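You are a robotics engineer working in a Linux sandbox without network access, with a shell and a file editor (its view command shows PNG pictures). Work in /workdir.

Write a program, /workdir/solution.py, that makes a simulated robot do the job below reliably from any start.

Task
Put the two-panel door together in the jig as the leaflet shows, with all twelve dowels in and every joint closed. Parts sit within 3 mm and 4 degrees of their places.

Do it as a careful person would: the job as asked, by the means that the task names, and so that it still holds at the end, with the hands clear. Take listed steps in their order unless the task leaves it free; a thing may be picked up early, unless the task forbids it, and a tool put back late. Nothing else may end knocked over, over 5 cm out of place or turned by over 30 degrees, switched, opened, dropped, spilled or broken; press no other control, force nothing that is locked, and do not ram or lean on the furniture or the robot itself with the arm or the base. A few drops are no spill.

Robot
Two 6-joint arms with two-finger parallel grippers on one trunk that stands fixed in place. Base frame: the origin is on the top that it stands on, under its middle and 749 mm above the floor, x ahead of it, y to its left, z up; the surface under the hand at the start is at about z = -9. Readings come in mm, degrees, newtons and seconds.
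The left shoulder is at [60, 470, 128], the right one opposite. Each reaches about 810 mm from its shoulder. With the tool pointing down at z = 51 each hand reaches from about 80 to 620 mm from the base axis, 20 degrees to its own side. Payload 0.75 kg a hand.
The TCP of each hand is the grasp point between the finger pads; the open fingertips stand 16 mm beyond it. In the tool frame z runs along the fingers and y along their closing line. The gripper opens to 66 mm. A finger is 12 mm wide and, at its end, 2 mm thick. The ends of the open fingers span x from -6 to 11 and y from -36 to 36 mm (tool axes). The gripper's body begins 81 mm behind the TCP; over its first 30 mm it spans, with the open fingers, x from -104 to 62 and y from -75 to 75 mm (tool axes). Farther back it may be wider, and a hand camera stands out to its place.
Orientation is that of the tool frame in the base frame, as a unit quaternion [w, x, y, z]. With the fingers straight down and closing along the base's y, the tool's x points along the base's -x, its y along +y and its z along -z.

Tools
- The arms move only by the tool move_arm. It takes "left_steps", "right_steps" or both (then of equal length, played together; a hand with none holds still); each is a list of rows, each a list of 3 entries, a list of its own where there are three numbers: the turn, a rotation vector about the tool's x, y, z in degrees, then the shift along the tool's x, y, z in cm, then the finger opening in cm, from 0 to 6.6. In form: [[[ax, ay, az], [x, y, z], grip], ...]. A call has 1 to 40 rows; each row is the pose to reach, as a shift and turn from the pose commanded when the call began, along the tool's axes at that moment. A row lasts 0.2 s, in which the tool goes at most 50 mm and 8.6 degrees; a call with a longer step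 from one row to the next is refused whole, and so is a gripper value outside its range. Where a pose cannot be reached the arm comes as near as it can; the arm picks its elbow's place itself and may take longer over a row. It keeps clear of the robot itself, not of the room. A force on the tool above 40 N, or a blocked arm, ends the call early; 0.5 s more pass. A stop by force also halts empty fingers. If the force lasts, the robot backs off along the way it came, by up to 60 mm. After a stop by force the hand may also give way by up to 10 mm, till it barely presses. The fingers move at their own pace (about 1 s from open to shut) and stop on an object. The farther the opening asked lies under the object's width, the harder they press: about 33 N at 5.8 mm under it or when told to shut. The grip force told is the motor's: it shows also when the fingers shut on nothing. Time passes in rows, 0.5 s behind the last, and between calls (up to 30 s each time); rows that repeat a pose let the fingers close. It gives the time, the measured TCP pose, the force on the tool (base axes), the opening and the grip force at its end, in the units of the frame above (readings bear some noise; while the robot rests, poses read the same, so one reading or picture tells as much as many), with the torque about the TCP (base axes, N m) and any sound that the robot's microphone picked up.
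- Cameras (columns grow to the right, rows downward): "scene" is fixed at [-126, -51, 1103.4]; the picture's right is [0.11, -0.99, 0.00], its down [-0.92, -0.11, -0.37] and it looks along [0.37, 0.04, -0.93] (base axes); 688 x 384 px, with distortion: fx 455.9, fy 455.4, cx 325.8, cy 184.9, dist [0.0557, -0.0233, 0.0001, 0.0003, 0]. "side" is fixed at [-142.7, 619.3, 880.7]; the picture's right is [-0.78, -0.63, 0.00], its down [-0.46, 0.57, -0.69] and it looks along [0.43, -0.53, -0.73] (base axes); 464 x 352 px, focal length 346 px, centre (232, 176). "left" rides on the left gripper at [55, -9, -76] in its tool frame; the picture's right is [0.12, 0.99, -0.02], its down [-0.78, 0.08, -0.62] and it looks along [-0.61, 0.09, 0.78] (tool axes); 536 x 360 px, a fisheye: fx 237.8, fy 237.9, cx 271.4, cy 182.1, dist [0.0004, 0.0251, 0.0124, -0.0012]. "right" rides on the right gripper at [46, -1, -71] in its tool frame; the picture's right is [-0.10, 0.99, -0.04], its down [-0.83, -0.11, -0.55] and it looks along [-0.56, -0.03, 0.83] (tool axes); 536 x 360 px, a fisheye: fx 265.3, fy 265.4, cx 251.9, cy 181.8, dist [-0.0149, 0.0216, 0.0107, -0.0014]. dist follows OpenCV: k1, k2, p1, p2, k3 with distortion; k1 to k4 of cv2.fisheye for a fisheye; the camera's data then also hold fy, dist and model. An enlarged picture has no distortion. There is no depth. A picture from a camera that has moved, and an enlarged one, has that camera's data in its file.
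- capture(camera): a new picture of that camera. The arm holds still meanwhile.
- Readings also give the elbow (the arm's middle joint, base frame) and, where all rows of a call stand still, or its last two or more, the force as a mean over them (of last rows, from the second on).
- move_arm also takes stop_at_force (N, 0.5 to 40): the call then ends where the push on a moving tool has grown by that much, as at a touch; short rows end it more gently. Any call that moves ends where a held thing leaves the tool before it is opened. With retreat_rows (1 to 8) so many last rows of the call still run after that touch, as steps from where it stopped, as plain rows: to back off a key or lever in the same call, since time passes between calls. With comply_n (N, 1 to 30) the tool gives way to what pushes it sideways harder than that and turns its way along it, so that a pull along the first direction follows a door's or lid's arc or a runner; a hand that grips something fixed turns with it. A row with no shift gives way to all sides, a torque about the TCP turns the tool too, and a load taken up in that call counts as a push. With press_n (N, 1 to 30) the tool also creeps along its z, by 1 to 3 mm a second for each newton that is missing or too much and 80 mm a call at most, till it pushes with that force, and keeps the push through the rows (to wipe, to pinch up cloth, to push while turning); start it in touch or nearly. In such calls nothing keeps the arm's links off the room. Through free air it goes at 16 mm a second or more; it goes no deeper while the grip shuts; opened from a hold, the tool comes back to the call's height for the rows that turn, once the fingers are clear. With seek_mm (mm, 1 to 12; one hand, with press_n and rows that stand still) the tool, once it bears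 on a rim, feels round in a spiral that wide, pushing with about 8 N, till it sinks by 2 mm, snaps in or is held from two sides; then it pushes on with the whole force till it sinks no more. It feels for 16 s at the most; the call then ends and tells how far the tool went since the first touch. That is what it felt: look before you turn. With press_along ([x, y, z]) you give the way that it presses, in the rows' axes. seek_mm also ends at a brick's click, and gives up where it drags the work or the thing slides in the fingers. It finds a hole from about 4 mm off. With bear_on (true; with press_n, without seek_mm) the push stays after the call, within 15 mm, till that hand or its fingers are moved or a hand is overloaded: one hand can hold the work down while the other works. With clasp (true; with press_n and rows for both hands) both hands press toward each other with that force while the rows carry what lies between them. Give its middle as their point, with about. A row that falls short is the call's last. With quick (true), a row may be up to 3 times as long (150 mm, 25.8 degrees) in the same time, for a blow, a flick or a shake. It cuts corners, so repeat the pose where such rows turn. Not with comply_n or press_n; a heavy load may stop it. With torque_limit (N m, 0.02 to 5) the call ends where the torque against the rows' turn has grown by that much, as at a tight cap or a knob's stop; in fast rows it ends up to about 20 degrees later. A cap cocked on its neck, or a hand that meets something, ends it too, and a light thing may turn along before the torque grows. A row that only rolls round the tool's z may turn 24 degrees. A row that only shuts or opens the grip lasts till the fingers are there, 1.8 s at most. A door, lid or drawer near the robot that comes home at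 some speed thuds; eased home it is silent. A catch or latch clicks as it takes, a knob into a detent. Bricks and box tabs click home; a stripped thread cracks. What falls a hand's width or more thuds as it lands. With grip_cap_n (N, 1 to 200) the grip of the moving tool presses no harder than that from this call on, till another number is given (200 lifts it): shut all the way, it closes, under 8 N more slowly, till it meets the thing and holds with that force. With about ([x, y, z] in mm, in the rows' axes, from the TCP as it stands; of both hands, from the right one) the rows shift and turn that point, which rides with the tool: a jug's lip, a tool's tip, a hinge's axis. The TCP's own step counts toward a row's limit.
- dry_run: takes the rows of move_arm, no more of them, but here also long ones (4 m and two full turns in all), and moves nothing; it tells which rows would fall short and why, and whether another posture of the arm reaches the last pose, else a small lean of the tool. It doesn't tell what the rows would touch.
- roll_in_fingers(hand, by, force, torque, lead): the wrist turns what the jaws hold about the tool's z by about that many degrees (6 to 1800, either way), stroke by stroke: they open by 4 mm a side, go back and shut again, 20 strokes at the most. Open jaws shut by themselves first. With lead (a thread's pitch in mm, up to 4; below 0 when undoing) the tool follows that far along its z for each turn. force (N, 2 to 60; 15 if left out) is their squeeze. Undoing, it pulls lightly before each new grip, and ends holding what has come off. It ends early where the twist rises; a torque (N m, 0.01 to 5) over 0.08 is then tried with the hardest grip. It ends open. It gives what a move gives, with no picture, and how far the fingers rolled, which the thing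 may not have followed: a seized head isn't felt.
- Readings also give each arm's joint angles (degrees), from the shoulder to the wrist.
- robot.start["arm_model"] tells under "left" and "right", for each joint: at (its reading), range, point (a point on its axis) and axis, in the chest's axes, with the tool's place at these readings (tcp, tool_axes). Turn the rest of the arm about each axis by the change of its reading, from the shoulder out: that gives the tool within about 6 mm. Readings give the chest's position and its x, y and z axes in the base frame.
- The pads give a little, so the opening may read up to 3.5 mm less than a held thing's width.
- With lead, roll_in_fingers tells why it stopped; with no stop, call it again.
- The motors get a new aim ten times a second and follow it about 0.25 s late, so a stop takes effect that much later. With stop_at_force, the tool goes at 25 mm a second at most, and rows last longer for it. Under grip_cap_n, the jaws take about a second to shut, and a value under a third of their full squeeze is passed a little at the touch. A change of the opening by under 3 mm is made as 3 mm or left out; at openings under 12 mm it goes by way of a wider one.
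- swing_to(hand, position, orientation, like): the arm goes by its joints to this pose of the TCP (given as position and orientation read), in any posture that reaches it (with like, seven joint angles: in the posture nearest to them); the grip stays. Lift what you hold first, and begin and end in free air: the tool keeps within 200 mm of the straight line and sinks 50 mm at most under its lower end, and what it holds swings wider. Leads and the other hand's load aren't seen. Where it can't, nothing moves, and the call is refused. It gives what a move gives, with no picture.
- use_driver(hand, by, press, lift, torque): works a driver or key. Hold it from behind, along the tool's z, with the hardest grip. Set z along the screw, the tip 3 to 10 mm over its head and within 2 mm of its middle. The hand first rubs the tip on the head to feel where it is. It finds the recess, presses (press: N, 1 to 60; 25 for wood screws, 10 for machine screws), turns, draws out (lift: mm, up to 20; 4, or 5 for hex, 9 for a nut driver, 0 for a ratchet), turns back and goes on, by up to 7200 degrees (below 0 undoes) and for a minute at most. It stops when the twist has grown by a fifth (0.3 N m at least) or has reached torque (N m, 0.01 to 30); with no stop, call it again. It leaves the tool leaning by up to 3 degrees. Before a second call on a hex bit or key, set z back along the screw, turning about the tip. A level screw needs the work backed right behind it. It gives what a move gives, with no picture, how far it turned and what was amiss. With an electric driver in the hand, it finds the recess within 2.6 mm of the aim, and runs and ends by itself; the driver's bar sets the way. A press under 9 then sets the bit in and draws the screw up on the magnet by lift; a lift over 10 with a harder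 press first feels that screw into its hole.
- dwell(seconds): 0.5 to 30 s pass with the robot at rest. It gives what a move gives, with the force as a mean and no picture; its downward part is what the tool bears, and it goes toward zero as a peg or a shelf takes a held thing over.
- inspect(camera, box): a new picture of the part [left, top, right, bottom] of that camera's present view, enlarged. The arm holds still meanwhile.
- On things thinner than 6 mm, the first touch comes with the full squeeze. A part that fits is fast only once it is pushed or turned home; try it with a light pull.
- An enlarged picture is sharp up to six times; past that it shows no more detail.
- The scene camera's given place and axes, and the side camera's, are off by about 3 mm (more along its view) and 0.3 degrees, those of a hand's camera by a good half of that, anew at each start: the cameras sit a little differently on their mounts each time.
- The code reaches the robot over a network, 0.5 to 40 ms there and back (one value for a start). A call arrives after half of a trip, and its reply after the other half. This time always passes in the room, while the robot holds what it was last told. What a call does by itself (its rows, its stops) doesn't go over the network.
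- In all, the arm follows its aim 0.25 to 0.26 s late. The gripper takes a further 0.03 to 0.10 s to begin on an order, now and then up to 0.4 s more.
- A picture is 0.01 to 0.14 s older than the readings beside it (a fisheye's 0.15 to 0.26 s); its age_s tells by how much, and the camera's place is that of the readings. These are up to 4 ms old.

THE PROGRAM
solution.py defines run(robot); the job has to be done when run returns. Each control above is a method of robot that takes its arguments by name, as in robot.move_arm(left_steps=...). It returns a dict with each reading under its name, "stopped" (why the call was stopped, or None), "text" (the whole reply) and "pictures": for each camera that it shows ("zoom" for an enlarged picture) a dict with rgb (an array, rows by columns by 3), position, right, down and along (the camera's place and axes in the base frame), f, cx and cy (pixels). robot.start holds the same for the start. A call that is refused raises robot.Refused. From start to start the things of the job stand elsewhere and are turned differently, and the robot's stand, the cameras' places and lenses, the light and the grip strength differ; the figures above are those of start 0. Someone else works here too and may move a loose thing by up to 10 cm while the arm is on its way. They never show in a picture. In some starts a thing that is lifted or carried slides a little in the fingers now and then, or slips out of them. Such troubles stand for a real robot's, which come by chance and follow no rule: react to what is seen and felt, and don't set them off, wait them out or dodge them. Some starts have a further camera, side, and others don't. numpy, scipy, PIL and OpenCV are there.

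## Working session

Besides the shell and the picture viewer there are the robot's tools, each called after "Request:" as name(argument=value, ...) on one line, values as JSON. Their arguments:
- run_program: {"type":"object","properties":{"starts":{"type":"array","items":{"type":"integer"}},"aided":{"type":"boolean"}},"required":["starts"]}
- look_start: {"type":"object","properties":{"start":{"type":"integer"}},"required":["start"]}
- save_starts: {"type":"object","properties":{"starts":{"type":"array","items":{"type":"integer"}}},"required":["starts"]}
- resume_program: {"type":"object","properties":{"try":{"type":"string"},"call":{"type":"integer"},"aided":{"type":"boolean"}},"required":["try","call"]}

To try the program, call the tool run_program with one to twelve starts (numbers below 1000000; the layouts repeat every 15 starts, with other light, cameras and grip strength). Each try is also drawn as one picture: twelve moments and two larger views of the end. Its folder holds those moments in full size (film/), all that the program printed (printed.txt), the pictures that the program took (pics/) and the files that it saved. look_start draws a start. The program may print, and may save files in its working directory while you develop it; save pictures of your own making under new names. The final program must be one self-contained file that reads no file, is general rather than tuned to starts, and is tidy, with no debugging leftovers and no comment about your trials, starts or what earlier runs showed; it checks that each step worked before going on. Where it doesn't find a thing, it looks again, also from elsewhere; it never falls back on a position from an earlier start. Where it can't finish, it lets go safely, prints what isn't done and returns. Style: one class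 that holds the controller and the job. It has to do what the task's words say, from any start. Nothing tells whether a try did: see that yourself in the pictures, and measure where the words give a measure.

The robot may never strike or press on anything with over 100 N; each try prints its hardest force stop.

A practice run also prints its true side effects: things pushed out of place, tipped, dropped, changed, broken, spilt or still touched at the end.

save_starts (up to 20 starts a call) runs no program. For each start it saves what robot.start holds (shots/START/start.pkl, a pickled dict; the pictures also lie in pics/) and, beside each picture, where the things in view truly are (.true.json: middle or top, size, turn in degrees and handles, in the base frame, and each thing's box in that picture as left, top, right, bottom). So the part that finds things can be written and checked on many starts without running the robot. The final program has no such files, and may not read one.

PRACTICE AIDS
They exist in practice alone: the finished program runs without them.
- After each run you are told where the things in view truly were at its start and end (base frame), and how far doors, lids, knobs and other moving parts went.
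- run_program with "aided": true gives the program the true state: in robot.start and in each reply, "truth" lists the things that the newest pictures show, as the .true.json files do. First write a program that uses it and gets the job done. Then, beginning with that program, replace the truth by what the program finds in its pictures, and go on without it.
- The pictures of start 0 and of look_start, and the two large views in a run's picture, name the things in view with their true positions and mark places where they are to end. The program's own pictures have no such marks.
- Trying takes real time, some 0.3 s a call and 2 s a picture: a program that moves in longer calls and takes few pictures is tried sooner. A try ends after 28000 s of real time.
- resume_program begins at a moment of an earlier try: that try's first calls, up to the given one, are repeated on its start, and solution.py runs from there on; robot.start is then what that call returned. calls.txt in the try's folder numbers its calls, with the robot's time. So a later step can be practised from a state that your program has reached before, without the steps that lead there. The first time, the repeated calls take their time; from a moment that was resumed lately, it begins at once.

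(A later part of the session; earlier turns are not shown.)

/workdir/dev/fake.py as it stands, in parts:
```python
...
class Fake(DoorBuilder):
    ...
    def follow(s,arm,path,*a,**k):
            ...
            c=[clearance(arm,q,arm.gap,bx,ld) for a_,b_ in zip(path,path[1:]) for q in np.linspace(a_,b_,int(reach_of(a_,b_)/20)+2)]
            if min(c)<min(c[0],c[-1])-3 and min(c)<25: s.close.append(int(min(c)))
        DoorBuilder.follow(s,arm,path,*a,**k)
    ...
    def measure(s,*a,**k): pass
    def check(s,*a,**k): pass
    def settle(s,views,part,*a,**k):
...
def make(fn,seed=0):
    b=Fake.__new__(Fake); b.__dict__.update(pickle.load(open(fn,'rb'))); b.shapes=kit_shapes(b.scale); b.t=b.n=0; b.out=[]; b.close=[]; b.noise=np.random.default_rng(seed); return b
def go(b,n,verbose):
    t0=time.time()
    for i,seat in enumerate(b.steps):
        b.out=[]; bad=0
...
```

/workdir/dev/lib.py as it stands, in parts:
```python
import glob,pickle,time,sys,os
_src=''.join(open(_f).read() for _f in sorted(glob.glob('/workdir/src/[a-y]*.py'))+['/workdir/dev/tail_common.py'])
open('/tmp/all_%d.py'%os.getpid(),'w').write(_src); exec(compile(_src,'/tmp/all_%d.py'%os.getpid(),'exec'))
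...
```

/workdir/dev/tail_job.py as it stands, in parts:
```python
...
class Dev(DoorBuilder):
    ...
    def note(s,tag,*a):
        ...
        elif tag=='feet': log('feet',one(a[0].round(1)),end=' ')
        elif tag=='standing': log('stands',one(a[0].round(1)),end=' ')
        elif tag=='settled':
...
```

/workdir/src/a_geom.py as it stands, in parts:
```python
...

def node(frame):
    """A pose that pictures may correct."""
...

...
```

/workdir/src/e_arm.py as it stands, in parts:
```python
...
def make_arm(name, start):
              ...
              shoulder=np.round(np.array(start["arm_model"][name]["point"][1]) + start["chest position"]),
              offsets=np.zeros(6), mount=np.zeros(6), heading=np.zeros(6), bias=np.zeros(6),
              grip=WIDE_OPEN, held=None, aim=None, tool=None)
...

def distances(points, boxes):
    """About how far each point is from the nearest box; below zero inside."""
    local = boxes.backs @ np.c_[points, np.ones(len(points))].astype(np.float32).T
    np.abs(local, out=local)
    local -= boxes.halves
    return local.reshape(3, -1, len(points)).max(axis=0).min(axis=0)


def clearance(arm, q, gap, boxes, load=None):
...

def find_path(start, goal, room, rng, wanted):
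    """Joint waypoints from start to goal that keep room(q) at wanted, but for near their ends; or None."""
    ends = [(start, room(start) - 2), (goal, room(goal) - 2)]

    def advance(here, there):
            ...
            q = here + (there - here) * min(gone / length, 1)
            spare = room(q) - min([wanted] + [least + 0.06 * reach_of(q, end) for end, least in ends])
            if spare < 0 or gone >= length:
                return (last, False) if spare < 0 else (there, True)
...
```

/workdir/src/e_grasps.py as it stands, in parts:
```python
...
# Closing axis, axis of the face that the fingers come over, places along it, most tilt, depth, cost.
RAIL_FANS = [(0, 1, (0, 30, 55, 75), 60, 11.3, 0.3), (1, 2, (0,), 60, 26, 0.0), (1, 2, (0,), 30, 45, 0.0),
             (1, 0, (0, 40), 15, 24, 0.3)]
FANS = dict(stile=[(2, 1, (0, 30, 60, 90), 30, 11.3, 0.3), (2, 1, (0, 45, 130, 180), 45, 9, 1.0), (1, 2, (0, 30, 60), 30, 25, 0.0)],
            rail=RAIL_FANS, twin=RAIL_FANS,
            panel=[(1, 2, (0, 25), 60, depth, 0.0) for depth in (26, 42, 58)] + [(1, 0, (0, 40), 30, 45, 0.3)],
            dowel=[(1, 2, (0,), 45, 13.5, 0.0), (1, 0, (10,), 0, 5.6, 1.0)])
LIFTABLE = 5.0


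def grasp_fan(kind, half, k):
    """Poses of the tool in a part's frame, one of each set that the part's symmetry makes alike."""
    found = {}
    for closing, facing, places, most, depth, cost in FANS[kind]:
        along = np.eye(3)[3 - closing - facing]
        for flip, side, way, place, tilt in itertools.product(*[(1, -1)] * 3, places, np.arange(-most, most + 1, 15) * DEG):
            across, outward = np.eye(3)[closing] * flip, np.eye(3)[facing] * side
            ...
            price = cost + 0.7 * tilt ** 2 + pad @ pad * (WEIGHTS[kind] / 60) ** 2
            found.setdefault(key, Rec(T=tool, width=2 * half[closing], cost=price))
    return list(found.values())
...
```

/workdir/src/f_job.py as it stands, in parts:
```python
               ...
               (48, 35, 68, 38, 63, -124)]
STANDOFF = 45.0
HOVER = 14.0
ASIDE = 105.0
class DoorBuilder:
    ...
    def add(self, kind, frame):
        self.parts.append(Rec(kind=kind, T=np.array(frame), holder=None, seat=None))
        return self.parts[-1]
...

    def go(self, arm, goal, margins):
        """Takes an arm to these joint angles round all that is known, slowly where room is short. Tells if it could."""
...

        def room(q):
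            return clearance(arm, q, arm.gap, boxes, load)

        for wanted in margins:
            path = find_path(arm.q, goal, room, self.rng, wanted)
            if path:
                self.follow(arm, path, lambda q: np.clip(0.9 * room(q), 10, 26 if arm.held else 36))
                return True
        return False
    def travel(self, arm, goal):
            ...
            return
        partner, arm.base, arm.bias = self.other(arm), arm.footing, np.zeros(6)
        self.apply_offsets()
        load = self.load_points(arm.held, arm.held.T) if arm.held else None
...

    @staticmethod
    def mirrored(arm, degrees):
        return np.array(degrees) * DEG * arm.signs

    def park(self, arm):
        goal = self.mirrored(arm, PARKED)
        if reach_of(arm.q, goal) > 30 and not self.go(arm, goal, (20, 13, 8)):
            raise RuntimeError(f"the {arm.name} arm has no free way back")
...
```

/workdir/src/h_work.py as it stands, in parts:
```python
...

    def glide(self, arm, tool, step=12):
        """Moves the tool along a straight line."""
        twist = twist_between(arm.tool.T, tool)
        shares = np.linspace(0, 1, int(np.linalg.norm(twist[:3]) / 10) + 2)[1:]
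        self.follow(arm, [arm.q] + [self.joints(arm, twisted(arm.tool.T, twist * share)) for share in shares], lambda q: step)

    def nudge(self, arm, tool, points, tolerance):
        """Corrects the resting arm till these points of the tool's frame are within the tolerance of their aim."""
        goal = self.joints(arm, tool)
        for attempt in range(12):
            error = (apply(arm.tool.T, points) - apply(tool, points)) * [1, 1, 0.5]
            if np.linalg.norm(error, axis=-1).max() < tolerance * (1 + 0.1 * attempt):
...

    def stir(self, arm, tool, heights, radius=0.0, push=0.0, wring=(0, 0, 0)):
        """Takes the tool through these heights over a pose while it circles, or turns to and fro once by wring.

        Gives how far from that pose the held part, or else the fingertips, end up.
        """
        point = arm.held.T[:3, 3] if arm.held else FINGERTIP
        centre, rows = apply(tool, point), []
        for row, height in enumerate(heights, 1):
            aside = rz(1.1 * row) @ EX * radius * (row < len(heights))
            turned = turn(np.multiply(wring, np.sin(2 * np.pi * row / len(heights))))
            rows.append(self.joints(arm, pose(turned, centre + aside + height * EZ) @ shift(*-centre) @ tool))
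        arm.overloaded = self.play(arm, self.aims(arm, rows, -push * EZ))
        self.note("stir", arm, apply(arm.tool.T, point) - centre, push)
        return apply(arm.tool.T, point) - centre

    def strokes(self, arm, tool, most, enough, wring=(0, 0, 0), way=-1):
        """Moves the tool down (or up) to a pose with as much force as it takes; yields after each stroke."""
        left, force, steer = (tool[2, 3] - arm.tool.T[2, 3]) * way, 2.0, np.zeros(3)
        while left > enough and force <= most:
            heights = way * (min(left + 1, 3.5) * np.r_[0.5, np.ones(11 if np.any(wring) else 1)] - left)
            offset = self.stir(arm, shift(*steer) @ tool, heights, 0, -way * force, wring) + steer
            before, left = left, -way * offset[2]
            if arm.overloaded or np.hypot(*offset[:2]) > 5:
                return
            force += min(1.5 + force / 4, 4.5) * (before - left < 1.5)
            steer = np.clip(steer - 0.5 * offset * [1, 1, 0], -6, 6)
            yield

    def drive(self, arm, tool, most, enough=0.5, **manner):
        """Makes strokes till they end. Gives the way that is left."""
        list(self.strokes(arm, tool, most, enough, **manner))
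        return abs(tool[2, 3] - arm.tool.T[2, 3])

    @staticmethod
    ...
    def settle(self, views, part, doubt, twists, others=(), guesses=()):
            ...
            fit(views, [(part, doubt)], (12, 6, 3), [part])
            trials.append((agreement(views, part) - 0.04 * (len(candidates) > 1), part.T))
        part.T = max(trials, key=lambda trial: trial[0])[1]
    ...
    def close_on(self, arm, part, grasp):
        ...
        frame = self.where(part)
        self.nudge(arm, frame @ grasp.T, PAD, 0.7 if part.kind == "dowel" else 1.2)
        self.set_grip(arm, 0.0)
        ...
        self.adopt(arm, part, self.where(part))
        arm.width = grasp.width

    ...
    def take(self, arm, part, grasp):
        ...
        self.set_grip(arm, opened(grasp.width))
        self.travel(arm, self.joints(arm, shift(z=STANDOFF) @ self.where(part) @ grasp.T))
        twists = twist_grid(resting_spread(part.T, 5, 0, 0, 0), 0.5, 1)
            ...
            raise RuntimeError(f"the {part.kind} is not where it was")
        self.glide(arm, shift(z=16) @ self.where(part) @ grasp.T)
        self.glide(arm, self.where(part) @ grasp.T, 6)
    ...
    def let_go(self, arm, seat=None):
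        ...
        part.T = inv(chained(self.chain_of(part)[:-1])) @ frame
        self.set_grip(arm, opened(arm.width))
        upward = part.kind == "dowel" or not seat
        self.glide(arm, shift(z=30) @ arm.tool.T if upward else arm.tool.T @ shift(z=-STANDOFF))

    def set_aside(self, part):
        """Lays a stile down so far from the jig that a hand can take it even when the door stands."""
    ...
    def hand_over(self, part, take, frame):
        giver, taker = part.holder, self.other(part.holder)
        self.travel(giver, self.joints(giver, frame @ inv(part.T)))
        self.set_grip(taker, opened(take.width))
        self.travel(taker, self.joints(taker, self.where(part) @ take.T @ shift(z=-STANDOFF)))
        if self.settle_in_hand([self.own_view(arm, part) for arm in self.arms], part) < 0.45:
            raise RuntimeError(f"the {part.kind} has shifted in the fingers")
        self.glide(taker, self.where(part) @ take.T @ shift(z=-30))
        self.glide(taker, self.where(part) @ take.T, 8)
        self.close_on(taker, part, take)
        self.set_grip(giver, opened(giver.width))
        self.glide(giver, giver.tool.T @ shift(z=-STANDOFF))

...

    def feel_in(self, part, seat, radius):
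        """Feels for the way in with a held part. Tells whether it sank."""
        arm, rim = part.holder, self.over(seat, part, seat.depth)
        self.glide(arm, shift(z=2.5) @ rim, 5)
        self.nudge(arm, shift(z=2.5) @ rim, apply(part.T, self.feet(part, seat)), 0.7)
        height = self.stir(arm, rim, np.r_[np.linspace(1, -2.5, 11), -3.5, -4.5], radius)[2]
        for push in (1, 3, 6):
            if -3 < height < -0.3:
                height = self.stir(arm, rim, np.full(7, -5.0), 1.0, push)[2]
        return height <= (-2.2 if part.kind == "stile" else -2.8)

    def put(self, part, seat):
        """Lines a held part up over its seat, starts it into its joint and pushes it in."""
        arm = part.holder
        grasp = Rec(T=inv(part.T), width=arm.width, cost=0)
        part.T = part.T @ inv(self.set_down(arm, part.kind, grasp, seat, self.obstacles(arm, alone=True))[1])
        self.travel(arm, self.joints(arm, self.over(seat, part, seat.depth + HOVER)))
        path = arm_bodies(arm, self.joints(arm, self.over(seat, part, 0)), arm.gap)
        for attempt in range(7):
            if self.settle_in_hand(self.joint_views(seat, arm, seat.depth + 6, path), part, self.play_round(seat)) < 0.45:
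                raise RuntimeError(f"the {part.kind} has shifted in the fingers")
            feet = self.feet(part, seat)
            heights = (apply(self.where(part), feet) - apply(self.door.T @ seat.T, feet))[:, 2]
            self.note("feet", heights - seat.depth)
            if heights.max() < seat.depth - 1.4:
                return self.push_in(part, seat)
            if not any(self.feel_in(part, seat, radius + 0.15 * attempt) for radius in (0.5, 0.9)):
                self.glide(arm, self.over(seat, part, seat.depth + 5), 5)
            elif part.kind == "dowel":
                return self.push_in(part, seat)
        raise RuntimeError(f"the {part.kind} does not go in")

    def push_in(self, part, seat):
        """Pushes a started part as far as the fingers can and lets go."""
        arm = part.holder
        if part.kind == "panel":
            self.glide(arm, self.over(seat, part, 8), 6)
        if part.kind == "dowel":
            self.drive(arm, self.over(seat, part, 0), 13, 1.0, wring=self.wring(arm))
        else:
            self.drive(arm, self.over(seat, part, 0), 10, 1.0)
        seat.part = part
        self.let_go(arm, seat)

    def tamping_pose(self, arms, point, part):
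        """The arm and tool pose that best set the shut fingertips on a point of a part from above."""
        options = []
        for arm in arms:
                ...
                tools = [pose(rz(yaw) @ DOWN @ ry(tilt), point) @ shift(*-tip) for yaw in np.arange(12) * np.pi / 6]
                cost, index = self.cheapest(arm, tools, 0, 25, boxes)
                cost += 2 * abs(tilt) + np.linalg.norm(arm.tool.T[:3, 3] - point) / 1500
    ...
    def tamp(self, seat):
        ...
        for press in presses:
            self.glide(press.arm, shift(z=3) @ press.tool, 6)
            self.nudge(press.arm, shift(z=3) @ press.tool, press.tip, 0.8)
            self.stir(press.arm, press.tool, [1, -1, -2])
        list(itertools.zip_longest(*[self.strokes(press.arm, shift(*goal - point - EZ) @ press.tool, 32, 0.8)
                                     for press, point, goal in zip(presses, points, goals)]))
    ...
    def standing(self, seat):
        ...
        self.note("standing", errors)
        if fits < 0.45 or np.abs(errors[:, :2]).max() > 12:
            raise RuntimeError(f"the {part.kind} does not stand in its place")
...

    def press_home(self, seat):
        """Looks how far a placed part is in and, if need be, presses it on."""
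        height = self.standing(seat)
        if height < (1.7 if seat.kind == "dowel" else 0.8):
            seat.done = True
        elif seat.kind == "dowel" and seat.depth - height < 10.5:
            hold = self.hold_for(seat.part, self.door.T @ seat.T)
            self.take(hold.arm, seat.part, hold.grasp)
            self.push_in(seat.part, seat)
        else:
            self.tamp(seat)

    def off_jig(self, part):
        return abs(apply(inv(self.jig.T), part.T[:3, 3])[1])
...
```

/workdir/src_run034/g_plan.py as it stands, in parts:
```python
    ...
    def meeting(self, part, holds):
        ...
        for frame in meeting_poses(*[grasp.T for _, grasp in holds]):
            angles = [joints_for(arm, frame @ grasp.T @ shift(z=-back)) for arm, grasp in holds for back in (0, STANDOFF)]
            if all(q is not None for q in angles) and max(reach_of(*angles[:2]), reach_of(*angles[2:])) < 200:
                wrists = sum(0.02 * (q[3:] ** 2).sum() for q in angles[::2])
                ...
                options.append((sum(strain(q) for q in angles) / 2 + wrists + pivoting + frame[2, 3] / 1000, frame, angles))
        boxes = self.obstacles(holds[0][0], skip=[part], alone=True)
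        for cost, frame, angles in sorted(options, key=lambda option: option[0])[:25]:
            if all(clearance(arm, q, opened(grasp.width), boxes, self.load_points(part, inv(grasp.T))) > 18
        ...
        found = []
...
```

```bash
cd /workdir && cat > /tmp/e.py <<'EOF'
exec(open('/workdir/dev/ed.py').read())
sub('src/e_arm.py','heading=np.zeros(6), bias=np.zeros(6),','heading=np.zeros(6), bias=np.zeros(6), samples=0,')
sub('src/f_job.py','''        partner, arm.base, arm.bias = self.other(arm), arm.footing, np.zeros(6)
''','''        partner, arm.base = self.other(arm), arm.footing
''','''                self.follow(arm, path, lambda q: np.clip(0.9 * room(q), 10, 26 if arm.held else 36))
''','''                arm.bias, arm.samples = np.zeros(6), 0
                self.follow(arm, path, lambda q: np.clip(0.9 * room(q), 10, 26 if arm.held else 36))
                self.learn(arm, goal)
''','''    def go(self, arm''','''    @staticmethod
    def learn(arm, goal):
        """Averages how far an arm strays from its goals hereabouts; it must stand in free air."""
        arm.bias = arm.bias + max(1 / (arm.samples + 1.5), 0.25) * np.clip(goal - arm.q, -DEG, DEG)
        arm.samples += 1

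    def go(self, arm''')
sub('src/e_grasps.py','''RAIL_FANS = [(0, 1, (0, 30, 55, 75), 60, 11.3, 0.3), (1, 2, (0,), 60, 26, 0.0), (1, 2, (0,), 30, 45, 0.0),
             (1, 0, (0, 40), 15, 24, 0.3)]
FANS = dict(stile=[(2, 1, (0, 30, 60, 90), 30, 11.3, 0.3), (2, 1, (0, 45, 130, 180), 45, 9, 1.0), (1, 2, (0, 30, 60), 30, 25, 0.0)],
''','''# A grasp that costs LIFTABLE or more only serves to shift a part on the table.
LIFTABLE = 5.0
RAIL_FANS = [(0, 1, (0, 30, 55, 75), 60, 11.3, 0.3), (0, 1, (0, 40), 30, 8.5, 1.5), (1, 2, (0,), 60, 26, 0.0),
             (1, 2, (0,), 30, 45, 0.0), (1, 0, (0, 40), 15, 24, 0.3)]
FANS = dict(stile=[(2, 1, (0, 30, 60, 90), 30, 11.3, 0.3), (2, 1, (0, 45, 130, 180), 45, 9, 1.0),
                   (2, 1, (0, 40), 0, 4.5, LIFTABLE), (1, 2, (0, 30, 60), 30, 25, 0.0)],
''','''5.6, 1.0)])
LIFTABLE = 5.0
''','''5.6, 1.0)])
''')
redef('src/g_plan.py','cheapest','''
    def cheapest(arm, tools, gap, rise, boxes, least=1.0):
        """Of these tool poses, the cost and index of the one that is best come down to from rise above."""
        options = []
        for index, tool in enumerate(tools):
            ends = [joints_for(arm, shift(z=height) @ tool, (1 - least) * DEG) for height in (0, rise)]
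            if ends[0] is not None and ends[1] is not None and reach_of(*ends) < 100 + 3 * rise:
                options.append((max(strain(q) for q in ends) + 0.02 * (ends[0][3:] ** 2).sum(), index, ends))
        best = (np.inf, 0)
        for cost, index, (low, high) in sorted(options, key=lambda option: option[0]):
            room = np.inf
            for share in (0, 0.3, 1):
                if room > least and cost < best[0]:
                    room = min(room, clearance(arm, low + (high - low) * share, gap, boxes))
            if least < room < np.inf:
                best = min(best, (cost + 2 / max(room, 1) + max(1 - room, 0) / 2, index))
        return best
''')
redef('src/g_plan.py','set_down','''
    def set_down(self, arm, grasp, seat, boxes):
        """The cost of setting a part into its seat with this grasp, and the symmetry to use."""
        short = 3.0 * (seat.kind == "dowel")
        tools = [shift(z=short) @ self.door.T @ seat.T @ twin @ grasp.T for twin in SYMMETRIES[seat.kind]]
        cost, index = self.cheapest(arm, tools, opened(grasp.width), seat.depth + HOVER - short, boxes, grasp.least)
        if seat.kind == "dowel":
            cost = 1.5 * cost + 4 * (1 + tools[index][2, 2])
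        return cost + 2 * grasp.cost, SYMMETRIES[seat.kind][index]

    @staticmethod
    def grasp_of(part):
        """The grasp in which a part is held. It has to do with less room than one that can still be chosen."""
        return Rec(T=inv(part.T), width=part.holder.width, cost=0, least=-3.0)
''')
sub('src/e_grasps.py','cost=price))','cost=price, least=1.0 if cost < LIFTABLE else -2.5))')
sub('src/g_plan.py','grasp=Rec(T=inv(part.T), width=part.holder.width, cost=0), cost=0)]','grasp=self.grasp_of(part), cost=0)]',
'opened(grasp.width), STANDOFF, boxes)\n','opened(grasp.width), STANDOFF, boxes, grasp.least)\n',
'width=grasp.width, cost=grasp.cost)','width=grasp.width, cost=grasp.cost, least=1.0)',
'self.set_down(arm, part.kind, start.grasp,','self.set_down(arm, start.grasp,','self.set_down(arm, part.kind, grasp,','self.set_down(arm, grasp,',
'min(plan.cost for plan in plans) > 3:','min(plan.cost for plan in plans) > 3 + 4 * part.passes:',
'''        boxes = self.obstacles(holds[0][0], skip=[part], alone=True)
        for cost, frame, angles in sorted(options, key=lambda option: option[0])[:25]:
            if all(clearance(arm, q, opened(grasp.width), boxes, self.load_points(part, inv(grasp.T))) > 18
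                   for (arm, grasp), q in zip(holds, angles[::2])):''','''        boxes = self.obstacles(holds[0][0], skip=[part], alone=True, wary=True)
        for cost, frame, angles in sorted(options, key=lambda option: option[0])[:30]:
            if all(clearance(arm, near, opened(grasp.width), boxes, self.load_points(part, inv(grasp.T))) > 22
                   and clearance(arm, back, opened(grasp.width), boxes) > 18
                   for (arm, grasp), near, back in zip(holds, angles[::2], angles[1::2])):''')
sub('src/f_job.py','holder=None, seat=None))','holder=None, seat=None, passes=0))')
sub('src/g_plan.py','part=None, done=False)','part=None, height=np.inf, done=False)')
redef('src/h_work.py','nudge','''
    def approach(self, arm, tool, step=12):
        self.glide(arm, tool, step)
        self.learn(arm, self.joints(arm, tool))

    def nudge(self, arm, tool, tolerance):
        """Corrects the resting arm till its pads are within the tolerance of their aim."""
        goal, extra = self.joints(arm, tool), np.zeros(6)
        for attempt in range(8):
            if np.linalg.norm((apply(arm.tool.T, PAD) - apply(tool, PAD)) * [1, 1, 0.6]) < tolerance * (1 + 0.15 * attempt):
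                return
            extra = np.clip(extra + 0.3 * (goal - arm.q), -0.5 * DEG, 0.5 * DEG)
            self.play(arm, self.aims(arm, [goal]) + extra)
''')
redef('src/h_work.py','stir','''
    def stir(self, arm, tool, heights, radius=0.0, push=0.0, wring=(0, 0, 0)):
        """Takes the tool through these heights over a pose while it circles, or turns to and fro once by wring.

        Gives how far from that pose the held part, or else the fingertips, end up.
        """
        point = arm.held.T[:3, 3] if arm.held else FINGERTIP
        centre, rows = apply(tool, point), []
        for row, height in enumerate(heights, 1):
            moved = shift(*rz(1.1 * row) @ EX * radius * (row < len(heights)) + centre + height * EZ)
            swing = np.multiply(wring, np.sin(2 * np.pi * row / len(heights)))
            poses = [moved @ pose(turn(swing * share)) @ shift(*-centre) @ tool for share in (1, 0.6, 0.3, 0)]
            rows.append(self.joints(arm, next((p for p in poses if joints_for(arm, p, 4 * DEG) is not None), poses[-1])))
        arm.overloaded = self.play(arm, self.aims(arm, rows, -push * EZ))
        self.note("stir", arm, apply(arm.tool.T, point) - centre, push)
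        return apply(arm.tool.T, point) - centre

    def rehearse(self, arm, tool, height):
        """Comes down to a little over a pose, as it will come down on it, to learn how the arm strays."""
        now = (apply(arm.tool.T, PAD) - apply(tool, PAD))[2]
        self.stir(arm, tool, np.r_[np.linspace(now, height + 2.5, 4)[1:], np.linspace(height + 2, height, 6)], 0.5)
        self.learn(arm, self.joints(arm, shift(z=height) @ tool))
''')
redef('src/h_work.py','strokes','''
    def strokes(self, arm, tool, most, enough, wring=(0, 0, 0), way=-1):
        """Moves the tool down (or up) to a pose with as much force as it takes; yields after each stroke.

        It also ends where the tool has come to a stand close to that pose.
        """
        lefts, force, steer = [(tool[2, 3] - arm.tool.T[2, 3]) * way], 2.0, np.zeros(3)
        while lefts[-1] > enough and force <= most:
            heights = way * (min(lefts[-1] + 1, 3.5) * np.r_[0.5, np.ones(11 if np.any(wring) else 1)] - lefts[-1])
            offset = self.stir(arm, shift(*steer) @ tool, heights, 0, -way * force, wring) + steer
            lefts.append(-way * offset[2])
            at_stop = len(lefts) > 5 and lefts[-3] - lefts[-1] < 0.25 and lefts[-1] < min(lefts[2] - 1, 2.5)
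            if arm.overloaded or at_stop or np.hypot(*offset[:2]) > 5:
                return
            force += min(1.5 + force / 4, 4.5) * (lefts[-2] - lefts[-1] < 1.5)
            steer = np.clip(steer - 0.5 * offset * [1, 1, 0], -6, 6)
            yield
''')
sub('src/h_work.py','self.nudge(arm, frame @ grasp.T, PAD, 0.7 if part.kind == "dowel" else 1.2)','self.nudge(arm, frame @ grasp.T, 0.8 if part.kind == "dowel" else 1.2)',
'self.glide(arm, shift(z=16) @ self.where(part) @ grasp.T)','self.approach(arm, shift(z=20) @ self.where(part) @ grasp.T)',
'self.glide(taker, self.where(part) @ take.T @ shift(z=-30))','self.approach(taker, self.where(part) @ take.T @ shift(z=-30))',
'''        self.travel(giver, self.joints(giver, frame @ inv(part.T)))
''','''        part.passes += 1
        self.park(taker)
        self.travel(giver, self.joints(giver, frame @ inv(part.T)))
''','''            self.glide(press.arm, shift(z=3) @ press.tool, 6)
            self.nudge(press.arm, shift(z=3) @ press.tool, press.tip, 0.8)
            self.stir(press.arm, press.tool, [1, -1, -2])
''','''            for height in (7, 4):
                self.rehearse(press.arm, press.tool, height)
            self.stir(press.arm, press.tool, [3, 2, 1, 0, -1, -2])
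''')
redef('src/h_work.py','feel_in','''
    def feel_in(self, part, seat, radius):
        """Feels for the way in with a held part. Gives how deep the hand has sunk."""
        arm, rim = part.holder, self.over(seat, part, seat.depth)
        for height in (6, 4) if arm.samples < 2 else (4,):
            self.rehearse(arm, rim, height)
        height = self.stir(arm, rim, np.r_[3, 2, np.linspace(1.3, -2.5, 12), -3.5, -4.5], radius)[2]
        for push in (1, 3, 6):
            if -3.5 < height < 0.4 - 0.25 * push:
                height = self.stir(arm, rim, np.full(7, -5.0), 1.0, push)[2]
        return -height
''')
redef('src/h_work.py','put','''
    def put(self, part, seat):
        """Lines a held part up over its seat, starts it into its joint and pushes it in."""
        arm = part.holder
        part.T = part.T @ inv(self.set_down(arm, self.grasp_of(part), seat, self.obstacles(arm, alone=True))[1])
        self.travel(arm, self.joints(arm, self.over(seat, part, seat.depth + HOVER)))
        path = arm_bodies(arm, self.joints(arm, self.over(seat, part, 0)), arm.gap)
        for attempt in range(8):
            views = self.joint_views(seat, arm, seat.depth + 6, path)
            if self.settle_in_hand(views, part, self.play_round(seat)) < 0.5:
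                raise RuntimeError(f"the {part.kind} has shifted in the fingers")
            self.check_mates(views, seat)
            feet = self.feet(part, seat)
            heights = (apply(self.where(part), feet) - apply(self.door.T @ seat.T, feet))[:, 2]
            self.note("feet", heights - seat.depth)
            if heights.max() < seat.depth - 1.4:
                return self.push_in(part, seat)
            depth = self.feel_in(part, seat, 0.5 + 0.15 * attempt)
            if depth < 1:
                depth = self.feel_in(part, seat, 0.9 + 0.15 * attempt)
            if depth < 1:
                self.glide(arm, self.over(seat, part, seat.depth + 5), 5)
            elif depth > 3.5 and part.kind == "dowel":
                return self.push_in(part, seat)
        raise RuntimeError(f"the {part.kind} does not go in")

    def check_mates(self, views, seat):
        for mate in self.mates(seat):
            self.note("mate", agreement(views, mate.part, 4))
            if agreement(views, mate.part, 4) < 0.0:
                raise RuntimeError(f"a {mate.kind} has left its place")
''')
redef('src/c_vision.py','agreement','''
def agreement(views, link, credit=0.0):
    """The share of a thing's outline that lies within a third of a millimetre of an edge; short lines count more.

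    With credit, a thing of which little shows is given the benefit of the doubt.
    """
    hits, total = credit, credit + 0.5
    for trace in traces_of(views, [], 8, [link]):
        find_edges(trace, 5)
        match_edges(trace, 2.5)
        _, line_of, counts = np.unique(trace.lines, return_inverse=True, return_counts=True)
        weights = counts[line_of] ** -0.5
        hits += weights @ ((np.abs(trace.gap) < np.maximum(1.4, trace.view.f / trace.depth / 3)) & (trace.weight > 0.02))
        total += weights.sum()
    return hits / total
''')
redef('src/h_work.py','push_in','''
    def push_in(self, part, seat):
        """Pushes a started part as far as the fingers can and lets go."""
        arm, home = part.holder, self.over(seat, part, 0)
        if part.kind == "panel":
            self.glide(arm, self.over(seat, part, 8), 6)
        if part.kind == "dowel":
            lowest = (apply(home, FINGERTIP) - apply(self.door.T, seat.T[:3, 3]))[2] - 5.5 * abs(home[2, 0])
            short = max(3.5 + seat.depth - DOWEL[2] * self.scale - lowest, 1.0)
            self.drive(arm, shift(z=short - 1) @ home, 13, 1.0, wring=self.wring(arm))
        else:
            self.drive(arm, home, 10, 1.0)
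        seat.part = part
        self.let_go(arm, seat)
''')
redef('src/h_work.py','press_home','''
    def press_home(self, seat):
        """Looks how far a placed part is in and, if need be, presses it on."""
        before, seat.height = seat.height, self.standing(seat)
        if seat.height < (1.7 if seat.kind == "dowel" else 0.8):
            seat.done = True
        elif seat.kind == "dowel" and seat.depth - seat.height < (10 if before - seat.height > 1.5 else 5.5):
            hold = self.hold_for(seat.part, shift(z=5) @ self.door.T @ seat.T)
            self.take(hold.arm, seat.part, hold.grasp)
            self.push_in(seat.part, seat)
        else:
            self.tamp(seat)
''')
sub('src/h_work.py','if fits < 0.45 or np.abs','self.check_mates(views, seat)\n        if fits < 0.6 or np.abs')
sub('dev/tail_common.py',"        elif tag=='standing':","        elif tag=='mate': log('m%d'%(a[0]*100),end=' ')\n        elif tag=='standing':")
sub('dev/fake.py',"def check(s,*a,**k): pass","def check_mates(s,*a,**k): pass","b.noise=np.random.default_rng(seed); return b","b.noise=np.random.default_rng(seed)\n    for p in b.parts: p.passes=0\n    for a in b.arms: a.samples=0\n    return b",
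"            if min(c)<min(c[0],c[-1])-3 and min(c)<25: s.close.append(int(min(c)))","            if min(c)<min(c[0],c[-1])-5 and min(c)<35: s.close.append(int(min(c)))")
EOF
python3 /tmp/e.py; export OMP_NUM_THREADS=1; (timeout 550 python3 dev/fake.py '[0,4,6]' > /tmp/f1.txt 2>&1 &  timeout 550 python3 dev/fake.py '[2,3,5]' > /tmp/f2.txt 2>&1; wait); cut -c1-400 /tmp/f1.txt /tmp/f2.txt
```

```text
0 0 stile pick l [-27 -4 0]/[3 -10 0] | FAIL AttributeError("'types.SimpleNamespace' object has no attribute 'passes'") ['hand_over']
0 t=15 calls=7 cpu=1 close [] 0
4 0 stile pick r [28 -4 0]/[-3 -10 0] | FAIL AttributeError("'types.SimpleNamespace' object has no attribute 'passes'") ['hand_over']
4 t=15 calls=7 cpu=1 close [] 0
6 0 stile pick l [-27 -2 0]/[5 -9 0] | FAIL AttributeError("'types.SimpleNamespace' object has no attribute 'passes'") ['hand_over']
6 t=15 calls=7 cpu=1 close [] 0
2 0 stile pick l [-27 -2 0]/[5 -9 0] | FAIL AttributeError("'types.SimpleNamespace' object has no attribute 'passes'") ['hand_over']
2 t=31 calls=8 cpu=1 close [] 0
3 0 stile pick r [28 -4 0]/[-3 -10 0] | FAIL AttributeError("'types.SimpleNamespace' object has no attribute 'passes'") ['hand_over']
3 t=15 calls=7 cpu=1 close [] 0
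5 0 stile pick r [26 -2 0]/[-5 -9 0] | FAIL AttributeError("'types.SimpleNamespace' object has no attribute 'passes'") ['hand_over']
5 t=14 calls=7 cpu=1 close [] 0Traceback (most recent call last):
  File "/tmp/e.py", line 236, in <module>
    sub('dev/tail_common.py',"        elif tag=='standing':","        elif tag=='mate': log('m%d'%(a[0]*100),end=' ')\n        elif tag=='standing':")
    ~~~^^^^^^^^^^^^^^^^^^^^^^^^^^^^^^^^^^^^^^^^^^^^^^^^^^^^^^^^^^^^^^^^^^^^^^^^^^^^^^^^^^^^^^^^^^^^^^^^^^^^^^^^^^^^^^^^^^^^^^^^^^^^^^^^^^^^^^^^^^^^^^^
  File "<string>", line 4, in sub
AssertionError: ('/workdir/dev/tail_common.py', 0, "        elif tag=='standing':")
```

```bash
cd /workdir && grep -n "standing" dev/tail_common.py | cat -A | cut -c1-120; python3 - <<'EOF'
s=open('/workdir/dev/tail_common.py').read(); print(s.count("elif tag=='standing':"), s.count("        elif tag=="))
EOF
```

```text
0 0
```

```bash
cd /workdir && ls -la dev/tail_*.py; grep -n "standing" dev/*.py | cut -c1-100
```

```text
-rw-r--r-- 1 agent agent 1741 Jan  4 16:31 dev/tail_common.py
-rw-r--r-- 1 agent agent 2884 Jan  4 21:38 dev/tail_job.py
-rw-r--r-- 1 agent agent  999 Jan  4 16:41 dev/tail_servo.py
-rw-r--r-- 1 agent agent  655 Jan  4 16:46 dev/tail_stock.py
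dev/fake.py:22:        if f=='standing' or sys._getframe(2).f_code.co_name=='put':
dev/fake.py:24:        if f=='standing': part.looks=getattr(part,'looks',0)+1; part.T=shift(z=([part
dev/tail_job.py:16:        elif tag=='standing': log('stands',one(a[0].round(1)),end=' ')
```

```bash
cd /workdir && (head -1 /tmp/e.py; tail -3 /tmp/e.py | sed 's/tail_common/tail_job/') > /tmp/e2.py && python3 /tmp/e2.py; export OMP_NUM_THREADS=1; (timeout 570 python3 dev/fake.py '[0,4,6]' > /tmp/f1.txt 2>&1 &  timeout 570 python3 dev/fake.py '[2,3,5]' > /tmp/f2.txt 2>&1; wait); cut -c1-400 /tmp/f1.txt /tmp/f2.txt
```

```text
0 1 dowel FAIL RuntimeError('no hand can get at the stile') ['set_aside', 'hold_for']
0 t=205 calls=74 cpu=8 close [] 0
4 t=4291 calls=1212 cpu=134 close [-7, 20, 20, 20, 20, 20, 20, 21] 17
6 t=4168 calls=1203 cpu=124 close [-5, 20, 20, 20, 20, 21, 22, 22] 19
2 t=4066 calls=1202 cpu=131 close [13, 20, 20, 21, 21, 21, 22, 24] 15
3 10 panel pick r [0 0 35]/[0 0 -10] | FAIL RuntimeError('the left arm has no free way') ['hand_over', 'travel']
3 t=2243 calls=636 cpu=79 close [-5, 20, 20, 21, 23, 23, 25, 26] 13
5 t=4178 calls=1214 cpu=118 close [-9, 20, 20, 20, 20, 20, 20, 21] 16
```

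```bash
cd /workdir && cat > /tmp/t.py <<'EOF'
exec(open('/workdir/dev/fake.py').read().split("if __name__")[0])
b=make(first(0)); b.steps=b.seats()
st=sorted(b.loose('stile'),key=b.off_jig)[0]; print(eul(inv(b.jig.T)@st.T))
for arm in b.arms:
    bx=b.obstacles(arm,skip=[st],alone=True)
    for g in b.grasps(arm,'stile'):
        if g.cost>=5:
            for tw_ in SYMMETRIES['stile']:
                t=st.T@tw_@g.T; q=joints_for(arm,t,3*DEG)
                if t[2,2]<-.4 and q is not None: print(arm.name,gs(g),round(clearance(arm,q,opened(g.width),bx),1),end='; ')
print()
old=Fake.follow
def follow(s,arm,path,*a):
    n=len(s.close); old(s,arm,path,*a)
    if len(s.close)>n and s.close[-1]<15:
        bx=s.obstacles(arm,wary=True); ld=s.load_points(arm.held,arm.held.T) if arm.held else None
        print([sys._getframe(i).f_code.co_name for i in (2,3,4)],arm.name,arm.held and arm.held.kind,len(path),[int(clearance(arm,q,arm.gap,bx,ld)) for a_,b_ in zip(path,path[1:]) for q in np.linspace(a_,b_,int(reach_of(a_,b_)/20)+2)][:60])
Fake.follow=follow
oldg=Fake.go
def go_(s,arm,goal,m):
    r=oldg(s,arm,goal,m)
    if not r:
        bx=s.obstacles(arm,wary=True); print('nopath',arm.name,m,(arm.q/DEG).round(),(goal/DEG).round(),clearance(arm,goal,arm.gap,bx),eul(links(arm,goal).tool),eul(s.other(arm).tool.T))
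    return r
Fake.go=go_
b=make(first(3)); b.steps=b.seats(); go(b,3,())
EOF
OMP_NUM_THREADS=1 python3 /tmp/t.py
```

```text
[ -34.91  -56.15    8.06 -179.43   -0.11   96.9 ]
left [-123 0 0]/[-5 -9 0] -3.7; left [-122 -1 0]/[-3 -10 0] -3.6; left [-121 -3 0]/[0 -10 0] -2.6; left [-120 -1 0]/[3 -10 0] -3.6; left [-119 0 0]/[5 -9 0] -5.0; left [-118 1 0]/[7 -7 0] -7.9; left [-171 1 0]/[-7 -7 0] -8.2; left [-170 0 0]/[-5 -9 0] -8.7; left [-169 -1 0]/[-3 -10 0] -9.2; left [-168 -3 0]/[0 -10 0] -6.3; left [-167 -1 0]/[3 -10 0] -9.3; left [-166 0 0]/[5 -9 0] -8.6; left [-165 1 0]/[7 -7 0] -9.3; left [124 1 0]/[7 -7 0] -9.1; left [-118 1 0]/[7 -7 0] -7.7; left [-119 0 0]/[5 -9 0] -3.6; left [-120 -1 0]/[3 -10 0] -3.6; left [-121 -3 0]/[0 -10 0] -2.6; left [-122 -1 0]/[-3 -10 0] -3.6; left [-123 0 0]/[-5 -9 0] -3.7; left [-165 1 0]/[7 -7 0] -8.4; left [-166 0 0]/[5 -9 0] -8.7; left [-167 -1 0]/[3 -10 0] -9.3; left [-168 -3 0]/[0 -10 0] -6.3; left [-169 -1 0]/[-3 -10 0] -9.2; left [-170 0 0]/[-5 -9 0] -8.6; left [-37 1 0]/[0 -10 0] -2.1; left [-37 1 0]/[0 -10 0] -2.1; right [118 1 0]/[-7 -7 0] -9.3; right [119 0 0]/[-5 -9 0] -9.3; right [120 -1 0]/[-3 -10 0] -9.2; right [121 -3 0]/[0 -10 0] -9.2; right [122 -1 0]/[3 -10 0] -9.0; right [123 0 0]/[5 -9 0] -9.1; right [165 1 0]/[-7 -7 0] -8.1; right [166 0 0]/[-5 -9 0] -8.3; right [167 -1 0]/[-3 -10 0] -5.9; right [168 -3 0]/[0 -10 0] -9.0; right [169 -1 0]/[3 -10 0] -8.5; right [170 0 0]/[5 -9 0] -8.9; right [-124 1 0]/[-7 -7 0] -3.7; right [-123 0 0]/[-5 -9 0] -3.7; right [-122 -1 0]/[-3 -10 0] -3.6; right [-171 1 0]/[-7 -7 0] -8.2; right [-170 0 0]/[-5 -9 0] -8.7; right [-169 -1 0]/[-3 -10 0] -9.2; right [124 1 0]/[7 -7 0] -9.1; right [123 0 0]/[5 -9 0] -9.1; right [122 -1 0]/[3 -10 0] -9.0; right [121 -3 0]/[0 -10 0] -9.2; right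 [120 -1 0]/[-3 -10 0] -9.2; right [119 0 0]/[-5 -9 0] -9.3; right [118 1 0]/[-7 -7 0] -14.3; right [171 1 0]/[7 -7 0] -8.1; right [170 0 0]/[5 -9 0] -8.9; right [169 -1 0]/[3 -10 0] -8.5; right [168 -3 0]/[0 -10 0] -9.0; right [167 -1 0]/[-3 -10 0] -8.1; right [166 0 0]/[-5 -9 0] -8.1; right [165 1 0]/[-7 -7 0] -14.4; right [-122 -1 0]/[-3 -10 0] -3.6; right [-123 0 0]/[-5 -9 0] -3.7; right [-169 -1 0]/[-3 -10 0] -9.2; right [-170 0 0]/[-5 -9 0] -8.6; right [0 1 0]/[0 -10 0] -2.1; right [37 1 0]/[0 -10 0] -2.0; right [-37 1 0]/[0 -10 0] -2.1; right [0 1 0]/[0 -10 0] -2.1; right [37 1 0]/[0 -10 0] -2.0; right [-37 1 0]/[0 -10 0] -2.1; 
nopath right (20,) [ 84.  45.  59. -52.  53.  77.] [ 19. -22. 143.  12.  70.  46.] 7.497772216796875 [ 205.74 -378.92   83.92  147.65  -15.   -180.  ] [214.52 447.87 429.46 171.9   34.76 179.92]
['go_', 'park', 'travel'] left None 2 [-24, -10, 0, -2, -2, -2, -2, -1, -1, 0, 4, 4, 0, -4, -1, -2, 2, 7, 11, 15, 21, 24, 29, 35, 37, 39, 41, 41, 39, 37, 39, 40, 42, 41, 39, 39, 41, 42, 41, 42, 41, 43, 44, 46, 47, 48, 50, 51, 52, 53, 54, 55, 55, 56, 56]
nopath right (20,) [  89.   18.  128. -139.   50. -109.] [ 87.  44.  66. -73.  52.  96.] 16.74698829650879 [ 248.56  152.65  114.53 -150.     65.   -180.  ] [297.26 183.24 262.04 120.     0.   180.  ]
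nopath left (20,) [ -8. -45.  90.   0. 100.   0.] [-38. -12. 112. -94.  67.  11.] 5.54255485534668 [241.66  97.34 380.   165.55   0.   -90.  ] [ 229.57  -53.76  380.   -165.29    0.     90.  ]
nopath left (20, 13) [ -8. -45.  90.   0. 100.   0.] [-38. -12. 112. -94.  67.  11.] 5.54255485534668 [241.66  97.34 380.   165.55   0.   -90.  ] [ 229.57  -53.76  380.   -165.29    0.     90.  ]
nopath left (20, 13, 8) [ -8. -45.  90.   0. 100.   0.] [-38. -12. 112. -94.  67.  11.] 5.54255485534668 [241.66  97.34 380.   165.55   0.   -90.  ] [ 229.57  -53.76  380.   -165.29    0.     90.  ]
3 10 panel pick r [0 0 35]/[0 0 -10] | FAIL RuntimeError('the left arm has no free way') ['hand_over', 'travel']
3 t=2243 calls=636 cpu=76 close [-5, 20, 20, 21, 23, 23, 25, 26] 13
```

```bash
cd /workdir && cat > /tmp/e.py <<'EOF'
exec(open('/workdir/dev/ed.py').read())
sub('src/a_geom.py','def node(frame):','''def changed(record, **fields):
    return Rec(**{**vars(record), **fields})


def node(frame):''')
sub('src/f_job.py','STANDOFF = 45.0\n','')
sub('src/e_grasps.py','LIFTABLE = 5.0\n','LIFTABLE = 5.0\nSTANDOFF = 45.0\n',
'''            found.setdefault(key, Rec(T=tool, width=2 * half[closing], cost=price, least=1.0 if cost < LIFTABLE else -2.5))
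''','''            found.setdefault(key, Rec(T=tool, width=2 * half[closing], cost=price, least=1.0 if cost < LIFTABLE else -2.5,
                                      rise=max(depth + 22, STANDOFF), back=max((depth + 20) / np.cos(tilt), STANDOFF)))
''','''    """Poses of the tool in a part's frame, one of each set that the part's symmetry makes alike."""
''','''    """Poses of the tool in a part's frame, one of each set that the part's symmetry makes alike.

    Each comes with the least room that it needs, and with how far the hand must rise or go back to be clear.
    """
''','(2, 1, (0, 40), 0, 4.5, LIFTABLE)','(2, 1, (0, 50, 125), 30, 4.5, LIFTABLE)')
sub('src/g_plan.py','return Rec(T=inv(part.T), width=part.holder.width, cost=0, least=-3.0)','return changed(part.holder.grasp, T=inv(part.T), cost=0, least=-3.0)',
'for back in (0, STANDOFF)]','for back in (0, grasp.back)]','reach_of(*angles[2:])) < 200:','reach_of(*angles[2:])) < 260:',
'Rec(T=twin @ goal.grasp.T, width=goal.grasp.width)','changed(goal.grasp, T=twin @ goal.grasp.T)',
'opened(grasp.width), STANDOFF, boxes, grasp.least)','opened(grasp.width), grasp.rise, boxes, grasp.least)',
'Rec(T=inv(self.where(part)) @ tools[index], width=grasp.width, cost=grasp.cost, least=1.0)','changed(grasp, T=inv(self.where(part)) @ tools[index], least=1.0)')
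sub('src/h_work.py','arm.width = grasp.width','arm.grasp = grasp','shift(z=STANDOFF) @ self.where(part) @ grasp.T','shift(z=grasp.rise) @ self.where(part) @ grasp.T',
'self.approach(arm, shift(z=20) @','self.approach(arm, shift(z=grasp.rise - 20) @','opened(arm.width)','opened(arm.grasp.width)',
'arm.tool.T @ shift(z=-STANDOFF))\n\n    def set_aside','arm.tool.T @ shift(z=-arm.grasp.back))\n\n    def set_aside',
'take.T @ shift(z=-STANDOFF)','take.T @ shift(z=-take.back)','take.T @ shift(z=-30)','take.T @ shift(z=14 - take.back)','opened(giver.width)','opened(giver.grasp.width)',
'giver.tool.T @ shift(z=-STANDOFF)','giver.tool.T @ shift(z=-giver.grasp.back)')
redef('src/e_arm.py','distances','''
def distances(points, boxes):
    """About how far each box (row) is from each point (column); below zero inside."""
    local = boxes.backs @ np.c_[points, np.ones(len(points))].astype(np.float32).T
    np.abs(local, out=local)
    local -= boxes.halves
    return local.reshape(3, -1, len(points)).max(axis=0)
''')
redef('src/e_arm.py','clearance','''
def clearances(arm, q, gap, boxes, load=None):
    """The distances of an arm, with the points that it carries, from each box and from itself."""
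    chain, hand = links(arm, q), hand_of(arm, gap)
    ahead, pads = hand.points, hand.pads
    if load is not None:
        ahead, pads = np.r_[ahead, load], np.r_[pads, np.zeros(len(load))]
    points = apply(chain.tool, ahead)
    limbs = np.r_[apply(chain.fore, FORE_POINTS), apply(chain.upper, UPPER_POINTS[UPPER_POINTS[:, 2] > 200])]
    itself = boxed([(UPPER_SHAPE, chain.upper), (FORE_SHAPE, chain.fore)])
    pads = np.r_[pads, np.full(len(limbs), 5)].astype(np.float32)
    return np.r_[(distances(np.r_[points, limbs], boxes) - pads).min(axis=1),
                 distances(points[ahead[:, 2] > -134], itself).min() + 10]


def clearance(arm, q, gap, boxes, load=None):
    return clearances(arm, q, gap, boxes, load).min()
''')
sub('src/e_arm.py','''    """Joint waypoints from start to goal that keep room(q) at wanted, but for near their ends; or None."""
    ends = [(start, room(start) - 2), (goal, room(goal) - 2)]
''','''    """Joint waypoints from start to goal that keep all of rooms(q) at wanted, but for near their ends; or None."""
    ends = [(end, np.minimum(rooms(end), max(rooms(end).min(), wanted / 2)) - 2) for end in (start, goal)]
''','def find_path(start, goal, room, rng','def find_path(start, goal, rooms, rng',
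'''            spare = room(q) - min([wanted] + [least + 0.06 * reach_of(q, end) for end, least in ends])
''','''            needed = np.minimum(*[least + 0.06 * reach_of(q, end) for end, least in ends])
            spare = (rooms(q) - np.minimum(needed, wanted)).min()
''')
sub('src/f_job.py','''        def room(q):
            return clearance(arm''','''        def rooms(q):
            return clearances(arm''','goal, room, self.rng','goal, rooms, self.rng','0.9 * room(q)','0.9 * rooms(q).min()')
redef('src/h_work.py','glide','''
    def glide(self, arm, tool, step=12):
        """Moves the tool along a straight line, as far as the arm reaches."""
        twist = twist_between(arm.tool.T, tool)
        shares = np.linspace(0, 1, int(np.linalg.norm(twist[:3]) / 10) + 2)[1:]
        path = [arm.q] + [joints_for(arm, twisted(arm.tool.T, twist * share), 7 * DEG) for share in shares]
        path = list(itertools.takewhile(lambda q: q is not None, path))
        if len(path) <= len(shares) / 2 + 0.5:
            raise RuntimeError(f"the {arm.name} hand cannot reach its aim")
        self.follow(arm, path, lambda q: step)
''')
EOF
python3 /tmp/e.py; cat > /tmp/t.py <<'EOF'
exec(open('/workdir/dev/fake.py').read().split("if __name__")[0])
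old=Fake.play
def play(s,arm,*a):
    old(s,arm,*a); o=s.other(arm)
    c=clearances(arm,arm.q,arm.gap,boxed(s.room+arm_bodies(o,o.q,o.gap)),s.load_points(arm.held,arm.held.T) if arm.held else None); c[0]+=10
    if c.min()<3: print('near',sum(x.done for x in s.steps),[f.name for f in traceback.extract_stack()][3:-1],arm.name,int(c.min()),c.argmin()-len(s.room))
Fake.play=play
for n in eval(sys.argv[1]): b=make(first(n)); b.steps=b.seats(); go(b,n,())
EOF
export OMP_NUM_THREADS=1; (timeout 570 python3 /tmp/t.py '[0,4]' > /tmp/f1.txt 2>&1 &  timeout 570 python3 /tmp/t.py '[3,5]' > /tmp/f2.txt 2>&1; wait); cut -c1-200 /tmp/f1.txt /tmp/f2.txt | head -50
```

```text
0 1 dowel FAIL RuntimeError('no hand can get at the stile') ['set_aside', 'hold_for']
0 t=205 calls=74 cpu=9 close [] 0
near 5 ['press_home', 'push_in', 'push_in', 'drive', 'strokes', 'stir'] right 0 11
near 5 ['press_home', 'push_in', 'push_in', 'drive', 'strokes', 'stir'] right 0 11
near 5 ['press_home', 'push_in', 'push_in', 'drive', 'strokes', 'stir'] right 1 11
near 5 ['press_home', 'push_in', 'push_in', 'let_go'] right 1 11
near 5 ['press_home', 'push_in', 'push_in', 'let_go', 'set_grip'] right 1 11
near 7 ['put', 'push_in', 'push_in', 'let_go', 'glide', 'follow', 'follow'] left -27 -11
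near 18 ['put', 'push_in', 'push_in', 'drive', 'strokes', 'stir'] right 2 6
near 18 ['put', 'push_in', 'push_in', 'drive', 'strokes', 'stir'] right 2 6
4 t=4271 calls=1210 cpu=126 close [20, 20, 20, 20, 20, 21, 23, 23] 19
near 6 ['put', 'feel_in', 'rehearse', 'stir'] right 1 6
near 6 ['put', 'feel_in', 'rehearse', 'stir'] right 1 6
near 6 ['put', 'feel_in', 'stir'] right 2 6
near 6 ['put', 'push_in', 'push_in', 'drive', 'strokes', 'stir'] right 1 6
near 6 ['put', 'push_in', 'push_in', 'let_go'] right 1 6
near 6 ['put', 'push_in', 'push_in', 'let_go', 'set_grip'] right 1 6
near 6 ['put', 'push_in', 'push_in', 'let_go', 'glide', 'follow', 'follow'] right 1 6
near 7 ['put', 'push_in', 'push_in', 'let_go', 'glide', 'follow', 'follow'] left -24 -11
near 16 ['put', 'push_in', 'push_in', 'drive', 'strokes', 'stir'] right 2 6
near 16 ['put', 'push_in', 'push_in', 'let_go'] right 2 6
near 16 ['put', 'push_in', 'push_in', 'let_go', 'set_grip'] right 2 6
near 16 ['press_home', 'take', 'glide', 'follow', 'follow'] right 1 11
near 16 ['press_home', 'take', 'close_on', 'close_on', 'set_grip'] right 1 11
near 16 ['press_home', 'push_in', 'push_in', 'drive', 'strokes', 'stir'] right -6 11
near 16 ['press_home', 'push_in', 'push_in', 'drive', 'strokes', 'stir'] right -4 11
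near 16 ['press_home', 'push_in', 'push_in', 'drive', 'strokes', 'stir'] right -2 11
near 16 ['press_home', 'push_in', 'push_in', 'drive', 'strokes', 'stir'] right -3 11
near 16 ['press_home', 'push_in', 'push_in', 'let_go'] right -3 11
near 16 ['press_home', 'push_in', 'push_in', 'let_go', 'set_grip'] right -3 11
3 t=4203 calls=1220 cpu=134 close [20, 21, 21, 21, 22, 22, 23, 25] 19
near 7 ['put', 'push_in', 'push_in', 'let_go', 'glide', 'follow', 'follow'] left -34 -11
5 t=4296 calls=1216 cpu=121 close [20, 21, 21, 22, 22, 22, 23, 23] 22
```

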